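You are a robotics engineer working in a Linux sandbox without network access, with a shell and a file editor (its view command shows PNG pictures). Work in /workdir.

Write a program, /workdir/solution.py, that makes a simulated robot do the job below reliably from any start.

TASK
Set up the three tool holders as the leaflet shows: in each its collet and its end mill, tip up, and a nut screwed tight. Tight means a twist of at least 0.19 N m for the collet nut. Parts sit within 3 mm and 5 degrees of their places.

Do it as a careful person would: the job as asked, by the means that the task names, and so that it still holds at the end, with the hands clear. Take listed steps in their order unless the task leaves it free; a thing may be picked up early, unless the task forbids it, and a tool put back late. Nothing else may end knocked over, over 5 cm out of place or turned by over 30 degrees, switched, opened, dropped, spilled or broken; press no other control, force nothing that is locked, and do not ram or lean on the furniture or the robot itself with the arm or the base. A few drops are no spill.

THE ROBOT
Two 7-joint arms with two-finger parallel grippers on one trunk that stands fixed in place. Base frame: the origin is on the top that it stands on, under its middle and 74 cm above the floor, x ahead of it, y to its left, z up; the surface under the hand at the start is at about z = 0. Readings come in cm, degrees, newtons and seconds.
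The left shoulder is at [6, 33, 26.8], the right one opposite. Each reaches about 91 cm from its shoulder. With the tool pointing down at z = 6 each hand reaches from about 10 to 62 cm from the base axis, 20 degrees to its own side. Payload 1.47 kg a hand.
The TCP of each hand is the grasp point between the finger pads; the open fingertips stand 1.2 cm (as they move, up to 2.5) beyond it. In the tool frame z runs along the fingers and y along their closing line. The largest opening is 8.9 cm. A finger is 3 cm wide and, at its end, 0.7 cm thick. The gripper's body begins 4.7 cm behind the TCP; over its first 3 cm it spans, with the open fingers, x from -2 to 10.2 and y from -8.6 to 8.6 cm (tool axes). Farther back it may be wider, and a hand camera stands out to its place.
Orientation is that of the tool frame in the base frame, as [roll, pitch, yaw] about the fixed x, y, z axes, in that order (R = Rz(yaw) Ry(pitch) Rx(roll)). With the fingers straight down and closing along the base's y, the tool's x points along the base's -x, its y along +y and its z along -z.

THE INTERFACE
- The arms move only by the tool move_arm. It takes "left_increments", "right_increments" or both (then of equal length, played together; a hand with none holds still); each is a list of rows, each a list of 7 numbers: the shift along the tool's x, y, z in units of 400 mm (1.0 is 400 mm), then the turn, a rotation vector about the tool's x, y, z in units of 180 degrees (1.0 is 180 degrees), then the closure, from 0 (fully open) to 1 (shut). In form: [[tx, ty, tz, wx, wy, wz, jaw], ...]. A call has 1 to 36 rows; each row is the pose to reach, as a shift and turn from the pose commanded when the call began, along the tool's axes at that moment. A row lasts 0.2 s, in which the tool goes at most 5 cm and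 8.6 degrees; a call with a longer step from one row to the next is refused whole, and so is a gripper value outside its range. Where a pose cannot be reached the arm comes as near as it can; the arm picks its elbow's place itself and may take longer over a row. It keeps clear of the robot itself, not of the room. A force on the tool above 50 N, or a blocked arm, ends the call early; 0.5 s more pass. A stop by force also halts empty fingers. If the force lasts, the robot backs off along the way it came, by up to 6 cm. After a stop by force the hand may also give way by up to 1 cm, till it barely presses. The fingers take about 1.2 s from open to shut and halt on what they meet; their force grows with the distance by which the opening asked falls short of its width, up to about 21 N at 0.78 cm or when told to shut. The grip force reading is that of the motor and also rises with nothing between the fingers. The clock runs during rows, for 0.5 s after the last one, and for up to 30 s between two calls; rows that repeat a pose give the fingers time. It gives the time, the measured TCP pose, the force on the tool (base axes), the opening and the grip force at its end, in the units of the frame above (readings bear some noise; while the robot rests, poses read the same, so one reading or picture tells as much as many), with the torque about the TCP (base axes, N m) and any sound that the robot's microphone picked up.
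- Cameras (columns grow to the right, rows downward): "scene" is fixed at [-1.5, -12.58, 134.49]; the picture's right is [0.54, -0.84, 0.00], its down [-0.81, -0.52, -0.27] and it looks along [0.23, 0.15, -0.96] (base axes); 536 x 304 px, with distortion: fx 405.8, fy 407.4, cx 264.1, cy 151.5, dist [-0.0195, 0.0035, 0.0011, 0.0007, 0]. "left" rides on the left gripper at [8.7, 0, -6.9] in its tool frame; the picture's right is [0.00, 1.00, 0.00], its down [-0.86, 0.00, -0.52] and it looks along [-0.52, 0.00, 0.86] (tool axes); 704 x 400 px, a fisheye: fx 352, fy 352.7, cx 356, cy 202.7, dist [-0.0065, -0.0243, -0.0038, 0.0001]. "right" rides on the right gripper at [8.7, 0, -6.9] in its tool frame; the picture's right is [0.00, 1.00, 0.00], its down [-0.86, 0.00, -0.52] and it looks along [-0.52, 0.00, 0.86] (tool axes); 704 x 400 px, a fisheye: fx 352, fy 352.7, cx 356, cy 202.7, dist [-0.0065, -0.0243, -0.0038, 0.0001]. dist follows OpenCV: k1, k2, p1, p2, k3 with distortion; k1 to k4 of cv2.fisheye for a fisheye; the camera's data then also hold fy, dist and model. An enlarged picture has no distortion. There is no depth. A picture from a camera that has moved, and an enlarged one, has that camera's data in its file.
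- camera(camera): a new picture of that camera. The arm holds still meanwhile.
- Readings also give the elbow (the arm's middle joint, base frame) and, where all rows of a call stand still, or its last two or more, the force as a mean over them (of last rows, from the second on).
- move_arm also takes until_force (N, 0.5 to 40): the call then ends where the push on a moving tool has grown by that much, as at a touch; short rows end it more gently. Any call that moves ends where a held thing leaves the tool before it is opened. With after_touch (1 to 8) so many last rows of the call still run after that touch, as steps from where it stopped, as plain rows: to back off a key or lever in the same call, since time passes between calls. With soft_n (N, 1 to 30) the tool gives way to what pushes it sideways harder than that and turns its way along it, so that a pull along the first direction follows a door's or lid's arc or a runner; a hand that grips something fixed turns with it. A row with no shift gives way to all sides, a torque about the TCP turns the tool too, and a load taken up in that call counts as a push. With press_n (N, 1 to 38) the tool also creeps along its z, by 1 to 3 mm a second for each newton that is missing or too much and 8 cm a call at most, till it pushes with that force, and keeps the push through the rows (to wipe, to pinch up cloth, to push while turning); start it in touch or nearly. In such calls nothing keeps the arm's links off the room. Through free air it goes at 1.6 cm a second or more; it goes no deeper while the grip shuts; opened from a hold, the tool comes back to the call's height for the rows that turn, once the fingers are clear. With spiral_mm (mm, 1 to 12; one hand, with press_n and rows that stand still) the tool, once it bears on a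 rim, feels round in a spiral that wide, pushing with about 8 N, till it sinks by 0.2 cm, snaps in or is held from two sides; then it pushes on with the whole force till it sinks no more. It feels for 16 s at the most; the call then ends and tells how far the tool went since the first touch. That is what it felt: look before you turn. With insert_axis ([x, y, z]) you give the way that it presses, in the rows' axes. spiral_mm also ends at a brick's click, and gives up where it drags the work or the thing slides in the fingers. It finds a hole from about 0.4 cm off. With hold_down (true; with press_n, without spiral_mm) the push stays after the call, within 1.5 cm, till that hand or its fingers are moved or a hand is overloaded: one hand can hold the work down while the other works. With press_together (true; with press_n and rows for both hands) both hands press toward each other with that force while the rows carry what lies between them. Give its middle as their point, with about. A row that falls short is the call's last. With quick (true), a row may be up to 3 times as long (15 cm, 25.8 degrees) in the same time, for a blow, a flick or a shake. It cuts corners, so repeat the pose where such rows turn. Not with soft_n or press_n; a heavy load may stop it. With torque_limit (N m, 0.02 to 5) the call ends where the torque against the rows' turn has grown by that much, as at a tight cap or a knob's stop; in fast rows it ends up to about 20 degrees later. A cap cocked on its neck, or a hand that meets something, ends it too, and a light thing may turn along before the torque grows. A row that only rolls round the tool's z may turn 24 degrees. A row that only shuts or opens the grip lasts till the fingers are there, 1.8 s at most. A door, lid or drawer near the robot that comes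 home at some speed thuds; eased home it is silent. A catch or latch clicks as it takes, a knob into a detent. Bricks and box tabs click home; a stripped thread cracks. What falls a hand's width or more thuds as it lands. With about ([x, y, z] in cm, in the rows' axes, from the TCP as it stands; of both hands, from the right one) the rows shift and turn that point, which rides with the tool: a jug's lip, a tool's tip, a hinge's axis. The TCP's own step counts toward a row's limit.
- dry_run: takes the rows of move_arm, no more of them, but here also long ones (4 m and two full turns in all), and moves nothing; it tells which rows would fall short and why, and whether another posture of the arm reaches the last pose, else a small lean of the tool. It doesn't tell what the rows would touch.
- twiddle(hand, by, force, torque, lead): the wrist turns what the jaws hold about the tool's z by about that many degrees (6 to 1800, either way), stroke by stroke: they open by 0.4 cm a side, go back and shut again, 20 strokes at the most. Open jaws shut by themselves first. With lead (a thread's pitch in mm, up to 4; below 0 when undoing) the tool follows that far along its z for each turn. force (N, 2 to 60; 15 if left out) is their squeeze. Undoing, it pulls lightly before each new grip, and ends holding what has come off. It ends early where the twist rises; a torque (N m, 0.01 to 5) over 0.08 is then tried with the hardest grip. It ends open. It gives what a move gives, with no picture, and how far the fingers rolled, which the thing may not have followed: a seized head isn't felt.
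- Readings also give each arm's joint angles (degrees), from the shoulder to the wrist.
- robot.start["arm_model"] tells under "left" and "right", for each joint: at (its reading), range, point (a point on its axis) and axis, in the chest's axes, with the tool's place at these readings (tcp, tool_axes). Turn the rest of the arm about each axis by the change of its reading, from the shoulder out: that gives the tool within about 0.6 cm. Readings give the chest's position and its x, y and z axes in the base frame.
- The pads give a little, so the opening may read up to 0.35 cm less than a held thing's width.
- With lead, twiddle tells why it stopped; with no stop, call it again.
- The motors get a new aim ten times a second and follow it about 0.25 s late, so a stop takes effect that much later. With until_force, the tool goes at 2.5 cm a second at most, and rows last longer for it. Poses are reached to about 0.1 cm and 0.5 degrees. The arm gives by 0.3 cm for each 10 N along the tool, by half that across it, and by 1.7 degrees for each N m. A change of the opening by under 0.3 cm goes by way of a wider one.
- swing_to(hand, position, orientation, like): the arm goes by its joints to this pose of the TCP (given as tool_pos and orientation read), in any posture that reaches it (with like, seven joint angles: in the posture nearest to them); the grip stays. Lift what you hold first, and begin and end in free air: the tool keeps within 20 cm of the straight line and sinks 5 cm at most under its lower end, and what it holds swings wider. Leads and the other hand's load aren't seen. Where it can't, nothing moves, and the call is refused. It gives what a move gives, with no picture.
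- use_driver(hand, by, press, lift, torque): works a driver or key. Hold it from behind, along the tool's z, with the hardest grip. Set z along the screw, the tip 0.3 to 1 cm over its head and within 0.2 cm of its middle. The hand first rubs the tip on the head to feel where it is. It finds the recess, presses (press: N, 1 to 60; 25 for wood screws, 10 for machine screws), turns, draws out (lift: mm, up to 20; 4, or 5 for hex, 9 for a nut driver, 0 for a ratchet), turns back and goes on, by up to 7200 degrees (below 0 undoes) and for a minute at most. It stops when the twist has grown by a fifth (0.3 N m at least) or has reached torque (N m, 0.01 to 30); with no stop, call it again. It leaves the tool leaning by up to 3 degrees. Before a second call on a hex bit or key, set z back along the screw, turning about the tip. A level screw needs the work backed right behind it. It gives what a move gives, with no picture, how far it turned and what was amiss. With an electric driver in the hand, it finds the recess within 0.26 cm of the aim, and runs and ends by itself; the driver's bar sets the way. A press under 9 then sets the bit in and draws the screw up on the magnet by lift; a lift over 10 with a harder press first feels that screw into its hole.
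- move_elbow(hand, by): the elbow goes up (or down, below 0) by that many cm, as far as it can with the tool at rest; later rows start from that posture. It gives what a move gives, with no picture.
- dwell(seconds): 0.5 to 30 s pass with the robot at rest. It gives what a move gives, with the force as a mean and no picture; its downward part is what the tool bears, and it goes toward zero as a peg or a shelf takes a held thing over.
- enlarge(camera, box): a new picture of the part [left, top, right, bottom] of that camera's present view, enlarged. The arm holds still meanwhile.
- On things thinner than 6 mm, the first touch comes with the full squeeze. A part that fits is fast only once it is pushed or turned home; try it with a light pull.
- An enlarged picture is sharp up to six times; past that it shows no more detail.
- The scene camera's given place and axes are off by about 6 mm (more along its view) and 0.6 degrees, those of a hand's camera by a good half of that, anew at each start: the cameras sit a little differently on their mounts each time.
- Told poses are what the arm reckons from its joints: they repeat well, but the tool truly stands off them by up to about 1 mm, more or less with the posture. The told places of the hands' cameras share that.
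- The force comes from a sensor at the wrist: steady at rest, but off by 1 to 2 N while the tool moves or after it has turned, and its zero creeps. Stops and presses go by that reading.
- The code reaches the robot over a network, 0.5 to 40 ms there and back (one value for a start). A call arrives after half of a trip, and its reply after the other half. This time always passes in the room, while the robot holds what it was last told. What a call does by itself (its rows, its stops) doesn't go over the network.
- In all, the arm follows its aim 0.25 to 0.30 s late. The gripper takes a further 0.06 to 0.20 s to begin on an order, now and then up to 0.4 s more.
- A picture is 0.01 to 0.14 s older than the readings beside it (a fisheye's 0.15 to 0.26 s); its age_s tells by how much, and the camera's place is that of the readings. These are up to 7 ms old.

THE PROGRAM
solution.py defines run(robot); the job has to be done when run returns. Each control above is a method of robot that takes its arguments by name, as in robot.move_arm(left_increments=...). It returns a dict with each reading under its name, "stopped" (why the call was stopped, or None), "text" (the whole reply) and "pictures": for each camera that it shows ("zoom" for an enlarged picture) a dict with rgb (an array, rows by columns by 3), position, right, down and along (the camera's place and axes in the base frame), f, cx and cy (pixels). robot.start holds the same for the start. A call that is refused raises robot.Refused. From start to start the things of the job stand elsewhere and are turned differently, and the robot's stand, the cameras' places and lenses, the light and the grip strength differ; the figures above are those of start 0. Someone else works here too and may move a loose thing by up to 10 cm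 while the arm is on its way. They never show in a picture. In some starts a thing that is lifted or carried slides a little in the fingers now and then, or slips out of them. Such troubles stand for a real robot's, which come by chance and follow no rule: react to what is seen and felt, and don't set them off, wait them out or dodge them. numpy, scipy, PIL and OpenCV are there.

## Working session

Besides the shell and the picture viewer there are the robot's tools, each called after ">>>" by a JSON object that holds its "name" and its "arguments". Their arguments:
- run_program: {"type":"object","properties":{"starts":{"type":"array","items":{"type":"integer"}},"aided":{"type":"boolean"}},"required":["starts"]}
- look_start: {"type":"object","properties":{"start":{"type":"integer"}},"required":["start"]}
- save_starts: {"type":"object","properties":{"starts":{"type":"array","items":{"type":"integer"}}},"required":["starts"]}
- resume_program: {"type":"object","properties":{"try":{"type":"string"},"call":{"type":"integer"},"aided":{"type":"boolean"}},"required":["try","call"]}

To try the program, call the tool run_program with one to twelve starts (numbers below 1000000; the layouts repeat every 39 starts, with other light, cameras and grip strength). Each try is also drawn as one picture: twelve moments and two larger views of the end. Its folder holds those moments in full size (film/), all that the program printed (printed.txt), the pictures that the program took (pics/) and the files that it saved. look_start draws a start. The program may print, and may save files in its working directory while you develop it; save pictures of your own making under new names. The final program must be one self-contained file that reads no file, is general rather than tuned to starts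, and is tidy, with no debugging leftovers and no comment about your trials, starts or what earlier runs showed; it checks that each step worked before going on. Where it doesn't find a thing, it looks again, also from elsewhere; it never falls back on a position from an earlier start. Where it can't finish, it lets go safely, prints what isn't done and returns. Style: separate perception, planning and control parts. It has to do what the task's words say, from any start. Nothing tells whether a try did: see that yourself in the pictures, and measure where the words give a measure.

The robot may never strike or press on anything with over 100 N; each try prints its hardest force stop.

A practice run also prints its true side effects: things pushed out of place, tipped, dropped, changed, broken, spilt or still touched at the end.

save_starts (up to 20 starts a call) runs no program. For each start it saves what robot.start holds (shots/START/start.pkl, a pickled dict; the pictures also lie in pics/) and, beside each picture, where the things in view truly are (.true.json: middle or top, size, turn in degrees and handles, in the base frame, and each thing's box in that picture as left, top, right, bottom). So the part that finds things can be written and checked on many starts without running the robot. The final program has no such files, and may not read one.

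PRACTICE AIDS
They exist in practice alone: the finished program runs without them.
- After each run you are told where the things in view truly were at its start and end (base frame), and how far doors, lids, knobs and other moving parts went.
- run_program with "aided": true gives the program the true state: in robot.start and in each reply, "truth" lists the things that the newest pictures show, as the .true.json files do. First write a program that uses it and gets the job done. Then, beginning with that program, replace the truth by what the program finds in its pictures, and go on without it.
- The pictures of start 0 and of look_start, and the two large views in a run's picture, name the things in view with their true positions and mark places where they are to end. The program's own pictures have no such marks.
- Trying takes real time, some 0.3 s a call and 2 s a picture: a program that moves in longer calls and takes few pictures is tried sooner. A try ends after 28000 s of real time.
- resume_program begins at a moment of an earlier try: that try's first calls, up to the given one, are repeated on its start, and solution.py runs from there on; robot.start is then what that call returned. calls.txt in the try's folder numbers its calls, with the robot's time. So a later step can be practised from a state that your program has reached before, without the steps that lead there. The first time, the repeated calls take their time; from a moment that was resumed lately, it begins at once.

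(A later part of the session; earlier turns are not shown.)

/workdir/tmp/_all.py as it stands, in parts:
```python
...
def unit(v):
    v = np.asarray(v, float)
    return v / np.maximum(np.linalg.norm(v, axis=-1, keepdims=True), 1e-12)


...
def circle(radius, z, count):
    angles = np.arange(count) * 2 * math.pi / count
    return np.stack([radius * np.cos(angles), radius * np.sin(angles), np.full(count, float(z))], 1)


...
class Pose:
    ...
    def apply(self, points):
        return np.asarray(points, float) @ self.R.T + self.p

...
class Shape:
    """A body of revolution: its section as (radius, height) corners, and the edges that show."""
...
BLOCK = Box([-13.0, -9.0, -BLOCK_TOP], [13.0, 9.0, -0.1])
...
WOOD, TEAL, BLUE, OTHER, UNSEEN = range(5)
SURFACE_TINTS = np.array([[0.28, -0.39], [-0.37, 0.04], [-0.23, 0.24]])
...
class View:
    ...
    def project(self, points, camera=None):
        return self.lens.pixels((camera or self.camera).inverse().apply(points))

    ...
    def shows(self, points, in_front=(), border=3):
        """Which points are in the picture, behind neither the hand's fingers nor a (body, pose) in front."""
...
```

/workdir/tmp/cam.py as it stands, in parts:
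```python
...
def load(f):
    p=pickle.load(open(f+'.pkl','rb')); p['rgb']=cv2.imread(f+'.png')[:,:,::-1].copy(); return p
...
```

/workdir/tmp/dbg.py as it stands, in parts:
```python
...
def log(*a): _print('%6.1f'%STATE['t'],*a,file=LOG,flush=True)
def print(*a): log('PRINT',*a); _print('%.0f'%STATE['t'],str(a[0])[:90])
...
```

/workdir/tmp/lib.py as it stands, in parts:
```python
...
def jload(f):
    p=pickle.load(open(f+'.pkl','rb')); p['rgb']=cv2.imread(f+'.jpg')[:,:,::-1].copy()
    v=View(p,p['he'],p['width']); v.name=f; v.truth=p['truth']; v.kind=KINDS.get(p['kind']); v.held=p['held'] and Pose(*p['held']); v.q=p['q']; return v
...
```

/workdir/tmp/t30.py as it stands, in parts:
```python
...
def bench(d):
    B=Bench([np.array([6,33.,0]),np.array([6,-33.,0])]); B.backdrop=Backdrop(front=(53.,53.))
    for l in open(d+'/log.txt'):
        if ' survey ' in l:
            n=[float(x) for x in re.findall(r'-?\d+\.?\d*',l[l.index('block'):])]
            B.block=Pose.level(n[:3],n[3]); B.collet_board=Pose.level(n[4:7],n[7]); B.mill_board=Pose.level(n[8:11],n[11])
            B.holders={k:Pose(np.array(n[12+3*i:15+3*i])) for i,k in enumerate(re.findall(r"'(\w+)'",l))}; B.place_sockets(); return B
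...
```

```bash
cd /workdir && cat src/j_job.py; cat tmp/dbg.py; cat tmp/t33.py; cat tmp/t32.py
```

```text
# ======================================================================================
# Control: the job
# ======================================================================================

class Job:
    """Follows the leaflet: all collets, then all end mills, then the nuts."""

    def __init__(self, robot):
        self.crew = Crew(robot)
        self.bench, self.scout = self.crew.bench, Scout(self.crew)
        self.tight = set()

    def run(self):
        self.scout.survey()
        for hand in self.crew.hands:
            self.scout.calibrate(hand)
        self.scout.search(self.wanted(), self.missing, [0])
        for step in range(3):
            turns = list(SIZES)
            for size in turns:
                try:
                    self.fit(steps(size)[step], size)
                    if steps(size)[step] is NUT:
                        self.tighten(size)
                except Stuck:
                    if turns.count(size) > 1 or turns[-1] == size:
                        raise
                    turns.append(size)

    def wanted(self):
        """The kinds of the parts that are not yet fitted, one entry for each part."""
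        return [kind for size in SIZES for kind in steps(size) if kind not in self.bench.fitted[size]]

    def missing(self):
        """The kinds of the wanted parts whose place is not known."""
        wanted = self.wanted()
        return [kind for kind in dict.fromkeys(wanted) if len(self.bench.loose(kind)) < wanted.count(kind)]

    def find(self, kind):
        """Looks for the parts of this kind whose place is not known: in the holders, then all over the bench."""
        def missing():
            return [other for other in self.missing() if other is kind]
        if missing():
            self.scout.inspect(kind)
        if not self.scout.search(self.wanted(), missing, [0, 1]):
            self.scout.survey()
            if not self.scout.search(self.wanted(), missing, [2, 0]) and not self.bench.loose(kind):
                raise Stuck(f"the {kind.name} is not found")

    def planner(self, hand, part, size):
        return MovePlanner(self.bench, hand.arm, self.crew.other_arm(hand), part, size, hand.shunned)

    def plan(self, kind, size):
        """The best move for a part of this kind or, if there is none, one that takes a part beside it away; or None."""
        def planners(parts):
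            return [self.planner(hand, part, size) for part in parts for hand in self.crew.nearest_first(part.middle)]

        parts = sorted(self.bench.loose(kind), key=lambda part: part.pose.tilt - min(
            np.linalg.norm(part.middle - base) for base in self.bench.bases))
        beside = [other for other in self.bench.parts if other.kind.sort != "end mill"
                  and any(0 < np.linalg.norm(other.middle - part.middle) < 7 for part in parts)]
        return best_move(planners(parts)) or best_detour(planners(beside))

    def start_afresh(self):
        for hand in self.crew.hands:
            hand.shunned = []

    def fit(self, kind, size):
        """Gets a part into the holder of this size, whatever detours that takes."""
        self.start_afresh()
        dead_ends = 0
        for _ in range(16):
            if kind not in self.bench.fitted[size]:
                self.find(kind)
            if kind in self.bench.fitted[size]:
                return
            move = self.plan(kind, size)
            if move:
                self.carry_out(move, size)
                continue
            dead_ends += 1
            if dead_ends > 2:
                raise Stuck(f"no way is found to take the {kind.name} to its holder")
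            self.start_afresh()
            for part in self.bench.loose(kind):
                self.bench.forget(part)
        raise Stuck(f"the {kind.name} does not go into its holder")

    def carry_out(self, move, size):
        """Makes a move. If it goes wrong, the hand ends empty and up, and what lies round it is looked at."""
        hand, part, visit = next(hand for hand in self.crew.hands if hand.arm is move.arm), move.part, move.pick
        try:
            part = self.pick(hand, move)
            visit = move.put
            if move.place is None:
                self.insert(hand, size, move)
            else:
                self.set_down(hand, move.put, move.place, move.grip.opening, False)
        except Trouble as trouble:
            print(f"{part.kind.name}: {trouble}")
            self.scout.last_seen = (part.middle + hand.pose.p) / 2
            hand.shunned += [] if isinstance(trouble, Slip) else [visit.work]
            self.put_back(hand, part, size, move.grip.opening)
            hand.let_go(max(hand.width, move.grip.opening))
            self.rise(hand)
            self.scout.review(hand, self.wanted())

    def put_back(self, hand, part, size, opening):
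        """Puts down what the hand still holds: where it was, or on a free place."""
        for _ in range(4):
            if not hand.holds():
                return
            self.rise(hand)
            way = self.planner(hand, part, size).way_out(Grip(hand.held, opening, 0.0))
            if way is None:
                break
            visit, place = way
            try:
                self.set_down(hand, visit, place, opening, part.in_socket and place is part.pose)
            except Trouble as trouble:
                print(f"{part.kind.name}: {trouble}")
                hand.shunned.append(visit.work)
        if hand.holds():
            hand.slide(hand.pose.shifted(-hand.pose.p[2] * UP), step=0.4, until_force=GENTLE / 2)

    def rise(self, hand):
        """Takes the hand straight up till it and its load are above everything."""
        lowest = hand.pose.apply(hand.bulk())[:, 2].min()
        by = max(self.bench.stack_top(size) for size in SIZES) + 1.5 - lowest
        if by > 0.5:
            hand.slide(hand.pose.shifted(by * UP), step=2.5, **{"until_force": 2 * GENTLE} if hand.holds() else {})

    def pick(self, hand, move):
        """Takes a part up. Returns it as it last lay."""
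        part, planned, grip = move.part, move.part.pose, move.grip
        self.crew.travel(hand, move.pick.q)
        hover = hand.pose
        hand.set_opening(grip.opening)
        if not hand.faces(part.middle):
            hand.slide(move.pick.work.shifted(LOOK_HEIGHT * UP), step=0.6, rest=3, until_force=GENTLE)
        part = self.scout.confirm(hand, part, 1.5)
        self.scout.review(hand, self.wanted())
        for height in (LOOK_HEIGHT, 0.0):
            work = carried(move.pick.work, planned, part.pose)
            if self.crew.room(hand, part).clearance(*stacked([work]), hand_points(grip.opening))[0] < 0.1:
                raise Trouble("it lies otherwise than planned for")
            if height:
                why = hand.slide(work.shifted(height * UP), step=2.0, rest=3)
                part = part if why else self.scout.confirm(hand, part, 0.5)
            else:
                along_pads = unit(UP - work.R[:, 1] * work.R[2, 1])
                why = hand.slide(work.shifted(4.5 * along_pads)) or hand.slide(work, step=0.6, until_force=GENTLE)
            if why:
                raise Trouble(f"the hand does not get down to it: {why}")
        hand.set_opening(0.0)
        self.bench.forget(part)
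        hand.kind, hand.held = part.kind, centred(part.kind, work.inverse() * part.pose)
        if not hand.holds():
            raise Trouble(f"the fingers stand at {hand.width:.1f} cm")
        why = hand.slide(work.shifted(3.0 * UP), step=0.6, until_force=2 * GENTLE) \
            or hand.slide(work.shifted((hover.p - work.p)[2] * UP), step=2.0)
        hand.check_hold()
        if why:
            raise Trouble(f"it does not come up: {why}")
        return part

    def sight_load(self, hand):
        """Measures how the part sits in the fingers."""
        kind = hand.kind
        if not is_endwise(hand.held):
            view = hand.zoom((hand.pose * hand.held).at(min(2.5, kind.shape.height / 2)), 4.2)
            held, score = locate_held(view, kind, hand.held)
            hand.held = held if score > FAIR_MATCH else hand.held
        hand.check_hold()

    def bring(self, hand, foot, **how):
        """Moves the held part straight to this pose. Returns why it stopped short, or None."""
        why = hand.slide(carried(hand.pose, hand.pose * hand.held, foot), **how)
        hand.check_hold()
        return why

    def set_down(self, hand, visit, place, opening, in_socket):
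        """Puts the held part down at a place on the bench."""
        kind = hand.kind
        self.crew.travel(hand, visit.q)
        self.sight_load(hand)
        why = self.bring(hand, place.shifted(3.5 * UP), step=0.8, rest=3, until_force=GENTLE)
        if not why:
            self.sight_load(hand)
            why = self.bring(hand, place.shifted(3.2 * UP)) \
                or self.bring(hand, place.shifted(-0.4 * UP), step=0.3, until_force=GENTLE / 2)
        pose = hand.pose * hand.held
        if pose.p[2] - place.p[2] > (2.0 if in_socket else 0.9):
            raise Trouble(f"it does not get down to the bench: {why}")
        self.bench.note(Part(kind, place if in_socket else pose, FAIR_MATCH, in_socket))
        hand.let_go(opening)
        self.rise(hand)

    def insert(self, hand, size, move):
        """Puts the held part into the holder of this size, lets go of it and checks that it sits."""
        kind, bench = hand.kind, self.bench
        self.crew.travel(hand, move.put.q)
        self.sight_load(hand)
        self.scout.sight_holder(hand, size, 1.2)
        above_all = bench.stack_top(size) - BLOCK_TOP + 1.0
        heights = [above_all, kind.mouth + 1.0] if kind is NUT else [above_all]
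        for attempt in range(4):
            for height in heights[-1:] if attempt else heights:
                self.line_up(hand, size, height)
            if self.push_in(hand, size, feel=attempt > 0):
                break
            if hand.slide(hand.pose.shifted(0.6 * UP), step=0.3, until_force=GENTLE):
                break   # it resists a light pull, so it has caught after all
        else:
            raise Trouble("it is blocked at the holder's mouth")
        hand.let_go(move.grip.opening)
        hand.slide(hand.pose.shifted(max(LOOK_HEIGHT, bench.stack_top(size) - hand.pose.p[2] + 3) * UP), step=1.5, rest=3)
        self.scout.examine(hand, kind, size)
        if kind not in bench.fitted[size]:
            raise Trouble("it is not seen to sit properly in the holder")
        self.rise(hand)

    def line_up(self, hand, size, height):
        """Brings the held part to this height over the holder, and centres it by sight."""
        why = self.bring(hand, self.bench.holders[size].shifted(height * UP), step=0.8, rest=3, until_force=GENTLE)
        if why:
            raise Trouble(f"it does not get to the holder: {why}")
        self.sight_load(hand)
        self.scout.sight_holder(hand, size, 0.3)
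        self.bring(hand, self.bench.holders[size].shifted(height * UP))

    def push_in(self, hand, size, feel):
        """Lowers the held part into the holder, if need be feeling for the way. Returns whether it got deep enough."""
        kind, holder = hand.kind, self.bench.holders[size]
        release = release_height(kind, hand.held)
        if release > kind.mouth - 0.45:
            raise Trouble("too little of it stands out of the fingers")

        def is_in():
            return (hand.pose * hand.held).p[2] - holder.p[2] < min(release + 0.45, kind.mouth - 0.15)

        beyond = 0.3 if release in (kind.seat, NUT_ON_THREAD) else 0.0
        self.bring(hand, holder.shifted((release - beyond) * UP), step=0.3, until_force=GENTLE)
        if feel and not is_in():
            hand.feel_in()
            hand.check_hold()
        return is_in()

    def tighten(self, size):
        """Screws the nut on a holder down till it takes the torque."""
        self.start_afresh()
        grip = replace(min(side_grips(NUT, [0.75], 0, 0), key=lambda grip: grip.cost), opening=7.4)
        for _ in range(5):
            place, ways = self.bench.holders[size].shifted(NUT_ON_THREAD * UP), []
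            for hand in self.crew.hands:
                rise = LOOK_HEIGHT + 1, LOOK_HEIGHT + 2
                visit = plan_visit(hand.arm, self.crew.room(hand, size), NUT, grip, place, rise, hand.shunned)
                ways += [(visit, hand)] if visit else []
            if not ways:
                break
            visit, hand = min(ways, key=lambda way: way[0].cost + np.linalg.norm(way[1].pose.p - place.p) / 60)
            try:
                self.screw_down(hand, size, visit, grip)
                self.tight.add(size)
                return
            except Trouble as trouble:
                print(f"nut: {trouble}")
                hand.shunned.append(visit.work)
            finally:
                self.rise(hand)
        raise Stuck(f"the nut on the {size} holder does not come tight")

    def screw_down(self, hand, size, visit, grip):
        """Turns the nut by whole turns, following it down, and checks that it ends low and at the torque."""
        self.crew.travel(hand, visit.q)
        hand.set_opening(grip.opening)
        height, at_torque = self.nut_height(hand, size), False
        for _ in range(6):
            place = self.bench.holders[size].shifted(max(height, NUT.seat + 0.1) * UP)
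            work = carried(hand.pose, hand.pose * grip.held, place)
            why = hand.slide(work.shifted(max(0.0, (hand.pose.p - work.p)[2]) * UP)) \
                or hand.slide(work, step=0.6, until_force=GENTLE)
            if why:
                raise Trouble(f"the hand does not get down to it: {why}")
            at_torque = hand.screw(360, TIGHT_TORQUE)
            if hand.stopped:
                break
            height -= THREAD_PITCH_MM / 10
        hand.set_opening(grip.opening)
        hand.slide(work.shifted((LOOK_HEIGHT + 1) * UP), step=1.5, rest=3)
        if not at_torque or self.nut_height(hand, size) > NUT.seat + 0.15:
            raise Trouble("it is not screwed home")

    def nut_height(self, hand, size):
        nut = self.scout.sight_fitted(hand, NUT, size)
        if nut is None:
            raise Trouble("it is not seen on the holder")
        return nut.pose.p[2] - self.bench.holders[size].p[2]

    def left_to_do(self):
        missing = [f"the {size} holder lacks its {kind.sort}"
                   for size in SIZES for kind in steps(size) if kind not in self.bench.fitted[size]]
        return missing + [f"the nut of the {size} holder is not tight" for size in SIZES if size not in self.tight]

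    def withdraw(self):
        for hand in self.crew.hands:
            try:
                self.crew.send_aside(hand)
            except Trouble as trouble:
                print(trouble)


def run(robot):
    job = Job(robot)
    try:
        job.run()
    except (Trouble, Stuck, robot.Refused) as trouble:
        print(f"Giving up: {trouble}")
    job.withdraw()
    print("Not done: " + "; ".join(job.left_to_do()) if job.left_to_do() else "All three holders are set up and tight.")


# ---------------- debugging harness (not part of the solution)
import pickle, time, traceback
np.set_printoptions(suppress=True,precision=2,linewidth=200)
LOG=open('log.txt','w'); STATE={'t':0,'truth':[],'n':0,'tag':''}
_print=print
def log(*a): _print('%6.1f'%STATE['t'],*a,file=LOG,flush=True)
def print(*a): log('PRINT',*a); _print('%.0f'%STATE['t'],str(a[0])[:90])
SEEN={}
READ={}
def watch(rep):
    READ.update({k:v for k,v in rep.items() if k.endswith(('tool_pos','finger_force'))})
    for t in rep.get('truth') or []:
        if 'centre' not in t: continue
        c=np.array(t['centre']); old=SEEN.setdefault(t['name'],[])
        if any(np.linalg.norm(c-o)<.45 for o in old): continue
        if any(np.linalg.norm(c-READ[h+'_tool_pos'])<7 and READ[h+'_finger_force']>5 for h in('left','right')): continue
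        if len(old)>=(3 if t['name']=='collet nut' else 1) and not(c[2]>12 and t.get('tilt',0)<1): log('TRUTH',t['name'],'now',c,'t',t.get('tilt'),'before',old[-3:])
        old.append(c)
class Spy:
    def __init__(s,r): s._r=r; s.start=r.start; s.Refused=r.Refused
    def __getattr__(s,n):
        def f(**k):
            rep=getattr(s._r,n)(**k); STATE['t']=rep.get('time_s',STATE['t']); STATE['rep']=rep
            if rep.get('truth'): STATE['truth']=rep['truth']
            watch(rep)
            extra=[l for l in rep.get('text','').split('\n') if l and ('reach' in l or not l.startswith(('left_','right_','left ','right ','chest','time_s','stopped: None')))]
            extra=[e for e in extra if not e.startswith('stops so far')]
            if n not in('camera','enlarge') and (rep.get('stopped') or extra):
                h=k.get('hand') or ('left' if 'left_increments' in k else 'right')
                log('   ',n,h,rep[h+'_tool_pos'],'F',rep[h+'_force'],'w',rep[h+'_gripper_width'],str(rep.get('stopped'))[:110],[e[:260] for e in extra if not e.startswith('stopped')])
            return rep
        return f
_v=Hand._view
def _view(self,picture):
    STATE['n']+=1; name='v%03d'%STATE['n']
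    cv2.imwrite(name+'.jpg',picture['rgb'][:,:,::-1],[1,97])
    pickle.dump({**{k:v for k,v in picture.items() if k!='rgb'},'width':self.width,'q':self.q,'he':self.mount_error,'side':self.side,'held':self.held and (self.held.p,self.held.R),'kind':self.kind and self.kind.name,'truth':STATE['truth']},open(name+'.pkl','wb'))
    return _v(self,picture)
Hand._view=_view
def near(p):
    T=[t for t in STATE['truth'] if 'centre' in t and t['name'].endswith(('collet','nut','mill'))]
    if not T: return ''
    t=min(T,key=lambda t:np.linalg.norm(p-t['centre'])); return '| true %s d=%s t%s'%(t['name'],p-t['centre'],t['tilt'])
def P(part): return '%s %s t%.1f m%.2f %s'%(part.kind.name,part.middle,part.pose.tilt,part.match,near(part.middle))
def wrap(owner,name,show=None,enter=None):
    g=globals(); f=getattr(owner,name) if owner else g[name]
    def w(*a,**k):
        if enter: log(name,enter(*a))
        t=time.process_time(); r=f(*a,**k)
        if show: log('  ',name,'v%03d'%STATE['n'],'%.1fs'%(time.process_time()-t),show(r,*a))
        return r
    setattr(owner,name,w) if owner else g.__setitem__(name,w)
wrap(None,'recognise',lambda r,g,spot,*a:P(r[0])+' ev%.2f spot%s x%d'%(r[1],spot,len(g)))
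wrap(None,'locate_loose',lambda r,*a:P(r))
_st=shines_through
def shines_through(*a):
    r=_st(*a); STATE['oe']=r; return r
wrap(None,'has_mill',lambda r,*a:'%s %.2f'%(r,STATE['oe']))
wrap(None,'locate_held',lambda r,v,k,e:'%s ax%s m%.2f change %s %s'%(r[0].p,r[0].axis,r[1],r[0].p-e.p,near((v.tool*r[0]).at(k.shape.height/2))))
wrap(None,'locate_fitted',lambda r,v,k,st,*a:'%s %s t%.1f m%.2f %s'%(k.name,r.pose.p-st[0][1].p,r.pose.tilt,r.match,near(r.middle)) if r else k.name+' none '+near(st[0][1].at(6)))
_loc=locate
def locate(views,shape,guess,*a):
    r=_loc(views,shape,guess,*a)
    if shape is HOLDER: log('   holder v%03d'%STATE['n'],r[0].p,'moved',r[0].p-guess.p,'m%.2f'%r[1])
    return r
wrap(None,'calibrate',lambda r,*a:'%s %s deg %s'%(r[0][:3],np.degrees(r[0][3:]),r[1].p))
wrap(Scout,'survey',lambda r,s:'block %s %.0f boards %s holders %s'%(s.bench.block.p,s.bench.block.yaw,[b and (b.p,round(b.yaw)) for b in(s.bench.collet_board,s.bench.mill_board)],{k:v.p for k,v in s.bench.holders.items()}))
def M(m,job,*a):
    if m is None:
        B=job.bench; T=lambda p:p and (p.p,p.R)
        pickle.dump(dict(block=T(B.block),cb=T(B.collet_board),mb=T(B.mill_board),holders={k:T(v) for k,v in B.holders.items()},sockets=B.sockets,fitted={k:len(v) for k,v in B.fitted.items()},parts=[(p.kind.name,T(p.pose),p.in_socket) for p in B.parts],bare=B.bare,backdrop=(B.backdrop.y,B.backdrop.front),ask=(a[0].name,a[1])),open('none%d.pkl'%STATE['t'],'wb'))
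        return 'NONE'
    part=m.part; g=m.grip
    return '%s %s %s gt%s fr%.1f o%.1f c%.1f+%.1f+%.1f q%s q%s'%('left' if m.arm is job.crew.hands[0].arm else 'right',P(part),'->%s t%.0f'%(m.place.p,m.place.tilt) if m.place else '','END' if is_endwise(g.held) else round(math.degrees(math.atan2(-g.held.axis[0],-g.held.axis[2]))),free_length(part.kind,g.held),g.opening,g.cost,m.pick.cost,m.put.cost,np.degrees(m.pick.q).round(),np.degrees(m.put.q).round())
wrap(Job,'plan',M)
wrap(Job,'fit',None,lambda s,k,z:k.name+' '+z)
wrap(Job,'tighten',None,lambda s,z:z)
for n in('insert','set_down','put_back'): wrap(Job,n,None,lambda s,h,*a:'%s w%.2f'%(h.side,h.width))
wrap(Hand,'let_go',None,lambda h,*a:'foot %s F%s'%(h.held and (h.pose*h.held).p,h.force))
wrap(Hand,'feel_in',None,lambda h:'')
wrap(Scout,'inspect',None,lambda s,k:k.name)
wrap(Scout,'review',None,lambda s,h,*a:'%s %s v%03d'%(h.side,h.pose.p.round(),STATE['n']+1))
_run=run
def run(robot):
    watch(robot.start)
    try: _run(Spy(robot))
    except Exception: log(traceback.format_exc()); _print('CRASH',traceback.format_exc()[-150:])
    log('end')
exec(open('/workdir/tmp/lib.py').read())
import re
def band_contrast(view,pose):
    ring=circle(1.51,0,90); normals=unit(ring)@pose.R.T
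    pts=[pose.apply(ring+z*UP) for z in (3.22,2.7)]
    seen=((unit(view.camera.p-pts[0])*normals).sum(1)>0.17)&view.shows(pts[0])&view.shows(pts[1])
    if seen.sum()<6: return 0.
    a,b=(np.log(view.colours(view.project(p[seen]))+10) for p in pts); d=a-b
    return float(np.median(np.linalg.norm(d-0.7*d.mean(1,keepdims=True),axis=1)))
rows=[]
for f in sorted(glob.glob('/workdir/runs/02[123]_*/log.txt')):
    d=os.path.dirname(f)
    for l in open(f):
        m=re.search(r'(recognise|locate_loose) v(\d+) \S+ (\w+) collet \[(.*?)\] t([\d.]+) m([\d.]+) \| true (\w+) collet d=\[(.*?)\] t(\d+)',l)
        if not m or np.linalg.norm(np.array(m[8].split(),float))>.35: continue
        tt=int(m[9])
        if 8<tt<172: continue
        v=jload(f'{d}/v{int(m[2]):03d}'); mid=np.array(m[4].split(),float); ax=UP*(1 if tt<90 else -1); k=COLLETS[m[7]]
        p=refine([v],k.shape,Pose.along(mid-ax*2.05,ax),(.2,.2,.1,4,4)); r=Pose.along(p.at(4.1),-p.axis)
        ang=angle_between(v.camera.p-mid,UP)
        rows.append((m[7],tt,ang,band_contrast(v,p),band_contrast(v,r),match([v],k.shape,p)-match([v],k.shape,r),v.name[-16:]))
for z in SIZES:
    R=[r for r in rows if r[0]==z]; print(z,len(R),'true',np.percentile([r[3] for r in R],[0,5,50]),'false',np.percentile([r[4] for r in R],[50,95,100]))
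    for r in sorted(R,key=lambda r:r[3]-r[4])[:6]: print('   t%d ang%.0f %.3f %.3f dm%.2f %s'%r[1:])
    print('  match-diff low',np.sort([r[5] for r in R])[:6])
v=jload('/workdir/runs/023_start22/v039'); logs=np.log(v.smooth+4); t=logs[...,[0,2]]-logs[...,1:2]
w=np.median(t[v.surfaces==WOOD],0); t=t-w+SURFACE_TINTS[WOOD]
for x in range(270,480,20): print((t[400-310,704-x]),end='')
import sys; args=sys.argv[1:]
exec(open('/workdir/tmp/t30.py').read().split("if __name__")[0])
d='/workdir/runs/'+args[0]; B=bench(d); ims=[]
for n in args[1:]:
    v=jload(f'{d}/v{int(n):03d}'); im=v.rgb[:,:,::-1].astype(np.uint8).copy(); st=B.strange(v)
    lab=np.array([[60,140,200],[120,120,0],[200,80,0],[0,0,0]],np.uint8)[v.surfaces]; lab[st>0]=255
    for s in B.spots(v,st): cv2.circle(lab,tuple(int(x) for x in v.project(s.point)),8,(0,0,255),2)
    ims.append(np.hstack([cv2.rotate(im,cv2.ROTATE_180),cv2.rotate(lab,cv2.ROTATE_180)]))
cv2.imwrite('/workdir/tmp/o.png',np.vstack(ims))
```

```bash
cd /workdir && cp -r src tmp/src_v3 && cat tmp/t30.py | head -60; cat tmp/lib.py; cat tmp/ed.py; python tmp/t32.py 023_start22 39 75; ls runs | tail -30
```

```text
exec(open('/workdir/tmp/lib.py').read())
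import re,time
def bench(d):
    B=Bench([np.array([6,33.,0]),np.array([6,-33.,0])]); B.backdrop=Backdrop(front=(53.,53.))
    for l in open(d+'/log.txt'):
        if ' survey ' in l:
            n=[float(x) for x in re.findall(r'-?\d+\.?\d*',l[l.index('block'):])]
            B.block=Pose.level(n[:3],n[3]); B.collet_board=Pose.level(n[4:7],n[7]); B.mill_board=Pose.level(n[8:11],n[11])
            B.holders={k:Pose(np.array(n[12+3*i:15+3*i])) for i,k in enumerate(re.findall(r"'(\w+)'",l))}; B.place_sockets(); return B
def gl(d,k,B):
    close=jload(f'{d}/v{k:03d}')
    while True:
        k-=1; wide=jload(f'{d}/v{k:03d}')
        if wide.lens.bend is not None: break
    return Glimpse(close,wide,B.strange(wide))
def test(d,ks,spot,kinds):
    d='/workdir/runs/'+d; B=bench(d); G=[gl(d,k,B) for k in ks]; spot=np.array(spot); t0=time.time()
    part,ev=recognise(G,spot,B.floor(spot),[KINDS[k] for k in kinds],ANY_WAY,B.in_front())
    T=[t for t in G[0].close.truth if 'centre' in t and t['name'].endswith(('collet','nut','mill'))]; t=min(T,key=lambda t:np.linalg.norm(part.middle-t['centre']))
    print(ks,'base%.0f'%np.linalg.norm(G[0].close.camera.p-G[-1].close.camera.p),'%.0fs'%(time.time()-t0),part.kind.name,part.middle,'t%.0f m%.2f ev%.2f'%(part.pose.tilt,part.match,ev),'|',t['name'],part.middle-t['centre'],t['tilt'],flush=True)
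if __name__=='__main__':
    for ks in ([38,42],[42,44],[44,54],[54,62],[56,62]): test('021_start10',ks,[22.2,24.2,2],['small collet'])
    test('021_start10',[42,54],[22.2,24.2,2],['nut']); test('021_start10',[42,54],[22.2,24.2,2],['large end mill'])
    for ks in ([84,94],[84,100],[94,100],[95,100],[100,84]): test('021_start11',ks,[38.2,-23.7,2],['medium end mill'])
    test('021_start8',[46],[45.5,24.2,2],['medium collet'])
    test('021_start6',[155,161],[47.7,10.2,2],['small end mill']); test('021_start6',[167,171],[47.7,10.2,2],['small end mill'])
    test('021_start6',[154,160],[35,-2.7,2],['small end mill']); test('021_start6',[166,170],[35,-2.7,2],['small end mill'])
import glob,sys,pickle,os
_src=''.join(open(f).read() for f in sorted(glob.glob('/workdir/src/*.py')))
open('/workdir/tmp/_all.py','w').write(_src)
exec(compile(_src,'/workdir/tmp/_all.py','exec'))
sys.path.insert(0,'/workdir/tmp')
from cam import load,start
from mont import mont
def draw(view,items,flip=True):
    im=np.ascontiguousarray(view.rgb[:,:,::-1].clip(0,255).astype(np.uint8))
    for shape,pose in items:
        l,px,n=edge_samples(view,view.camera,shape,pose,0.12,[i for i in items if i[0] is not shape])
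        if not len(l): continue
        o=edge_offsets(view,px,n,2)
        for p,k in zip(px,o): cv2.circle(im,(int(p[0]*16),int(p[1]*16)),20,(0,255,0) if abs(k)<1.2 else (0,0,255),-1,cv2.LINE_AA,4)
    return cv2.rotate(im,cv2.ROTATE_180) if flip else im
def grid(r,step):
    g=np.arange(-r,r+1e-6,step); return np.array([[x,y,0] for x in g for y in g])
from truth import truth
def vload(f,he=np.zeros(6)):
    p=load(f); v=View(p,he,p.get('width',p.get('read',{}).get('x'))); v.extra=p.get('extra'); v.name=f; return v
def wides(d): return [vload(f[:-4]) for f in sorted(glob.glob(d+'/w_*.pkl'))]
np.set_printoptions(suppress=True,precision=2,linewidth=200)
KINDS={k.name:k for k in [NUT,*COLLETS.values(),*MILLS.values()]}
def jload(f):
    p=pickle.load(open(f+'.pkl','rb')); p['rgb']=cv2.imread(f+'.jpg')[:,:,::-1].copy()
    v=View(p,p['he'],p['width']); v.name=f; v.truth=p['truth']; v.kind=KINDS.get(p['kind']); v.held=p['held'] and Pose(*p['held']); v.q=p['q']; return v
def crop(im,v,pt,half,out=430):
    u=np.array(im.shape[1::-1])-1-v.project(pt); M=np.array([[out/2/half,0,out/2-u[0]*out/2/half],[0,out/2/half,out/2-u[1]*out/2/half]])
    return cv2.warpAffine(im,M,(out,out),flags=cv2.INTER_CUBIC)
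def edit(p, pairs):
    s=open(p).read()
    for a,b in pairs:
        if isinstance(a,tuple):
            i=s.index(a[0]); j=s.index(a[1],i) if a[1] else len(s); s=s[:i]+b+s[j:]
        else:
            assert s.count(a)==1,(p,a,s.count(a)); s=s.replace(a,b)
    open(p,'w').write(s)
017_start22
017_start34
017_start38
017_start7
017_start9
018_start18
019_start0
020_start18
021_start10
021_start11
021_start3
021_start5
021_start6
021_start8
022_start12
022_start13
022_start14
022_start15
022_start16
022_start17
022_start18
022_start19
022_start20
022_start21
022_start22
022_start23
023_start12
023_start13
023_start20
023_start22
```

View /workdir/tmp/o.png

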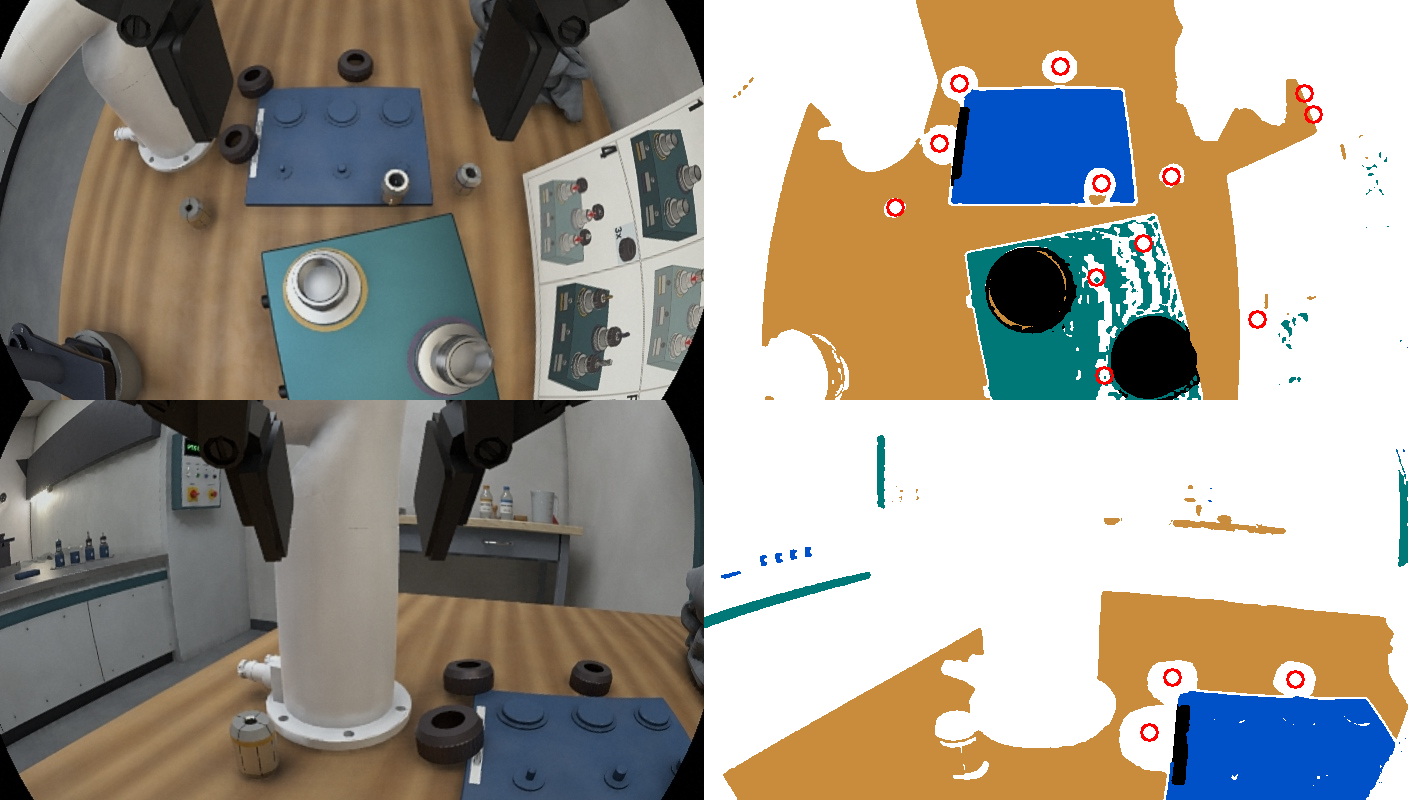

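```bash
cd /workdir && cat > tmp/t34.py <<'EOF'
exec(open('/workdir/tmp/t30.py').read().split("if __name__")[0])
T={'teal':[], 'blue':[]}
for d in sorted(glob.glob('/workdir/runs/02[12]_*')):
    B=bench(d); n=0
    if B is None: continue
    for f in sorted(glob.glob(d+'/v*.pkl'))[:120]:
        p=pickle.load(open(f,'rb'))
        if p.get('model')!='fisheye': continue
        v=jload(f[:-4]); logs=np.log(v.smooth+4); t=logs[...,[0,2]]-logs[...,1:2]
        woody=np.linalg.norm(t-SURFACE_TINTS[WOOD],axis=-1)<.2
        if woody.mean()<.03: continue
        t=t-np.median(t[woody],0)+SURFACE_TINTS[WOOD]; L=logs[...,1]-np.median(logs[...,1][woody])
        g=np.array([[x,y,0] for x in np.arange(-12,12.1,1.5) for y in np.arange(-8,8.1,1.5)])
        P=B.block.apply(g); P=P[np.min([np.linalg.norm(P-h.p,axis=1) for h in B.holders.values()],0)>4.5]
        P=P[v.shows(P,[(Shape([(0,0),(3.6,0),(3.6,12),(0,12)],[],[]),h) for h in B.holders.values()],10)&(unit(P-v.camera.p)@v.camera.axis>.55)]
        if len(P): px=v.project(P).astype(int); T['teal'].append(np.c_[t[px[:,1],px[:,0]],L[px[:,1],px[:,0]]])
        g=np.array([[x,y,0] for x in np.arange(-8,10.1,1) for y in (-7,-1.5,-.5,7.2)])
        P=B.collet_board.apply(g); P=P[v.shows(P,[(BLOCK,B.block)],10)&(unit(P-v.camera.p)@v.camera.axis>.55)]
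        if len(P): px=v.project(P).astype(int); T['blue'].append(np.c_[t[px[:,1],px[:,0]],L[px[:,1],px[:,0]]])
pickle.dump(T,open('/workdir/tmp/tints.pkl','wb'))
im=np.full((800,1600,3),255,np.uint8)
for k,(name,rows) in enumerate(T.items()):
    a=np.concatenate(rows); print(name,len(a),np.percentile(a,[1,5,25,50,75,95,99],axis=0).T)
    H,_,_=np.histogram2d(a[:,1],a[:,0],bins=160,range=[[-.8,.8],[-1,.6]])
    g=(255-np.clip(np.log1p(H)*45,0,255)).astype(np.uint8)[::-1]; g=cv2.cvtColor(cv2.resize(g,(800,800),interpolation=cv2.INTER_NEAREST),cv2.COLOR_GRAY2BGR)
    for s in SURFACE_TINTS:
        for dd in (.72,1,1.6): cv2.circle(g,(int((s[0]*dd+1)*500),int((.8-s[1]*dd)*500)),45,(0,0,255),1)
    cv2.circle(g,(500,400),3,(255,0,0),-1)
    im[:,800*k:800*k+800]=g
cv2.imwrite('/workdir/tmp/o.png',im)
EOF
python tmp/t34.py
```

```text
teal 23233 [[-0.42 -0.41 -0.39 -0.38 -0.36 -0.27 -0.07]
 [-0.07 -0.05 -0.01  0.01  0.02  0.04  0.05]
 [-0.5  -0.38 -0.13  0.06  0.19  0.32  0.4 ]]
blue 25136 [[-0.24 -0.22 -0.19 -0.17 -0.14  0.03  0.14]
 [-0.1   0.01  0.16  0.17  0.19  0.22  0.23]
 [-1.3  -0.47 -0.25 -0.16 -0.09  0.01  0.14]]
```

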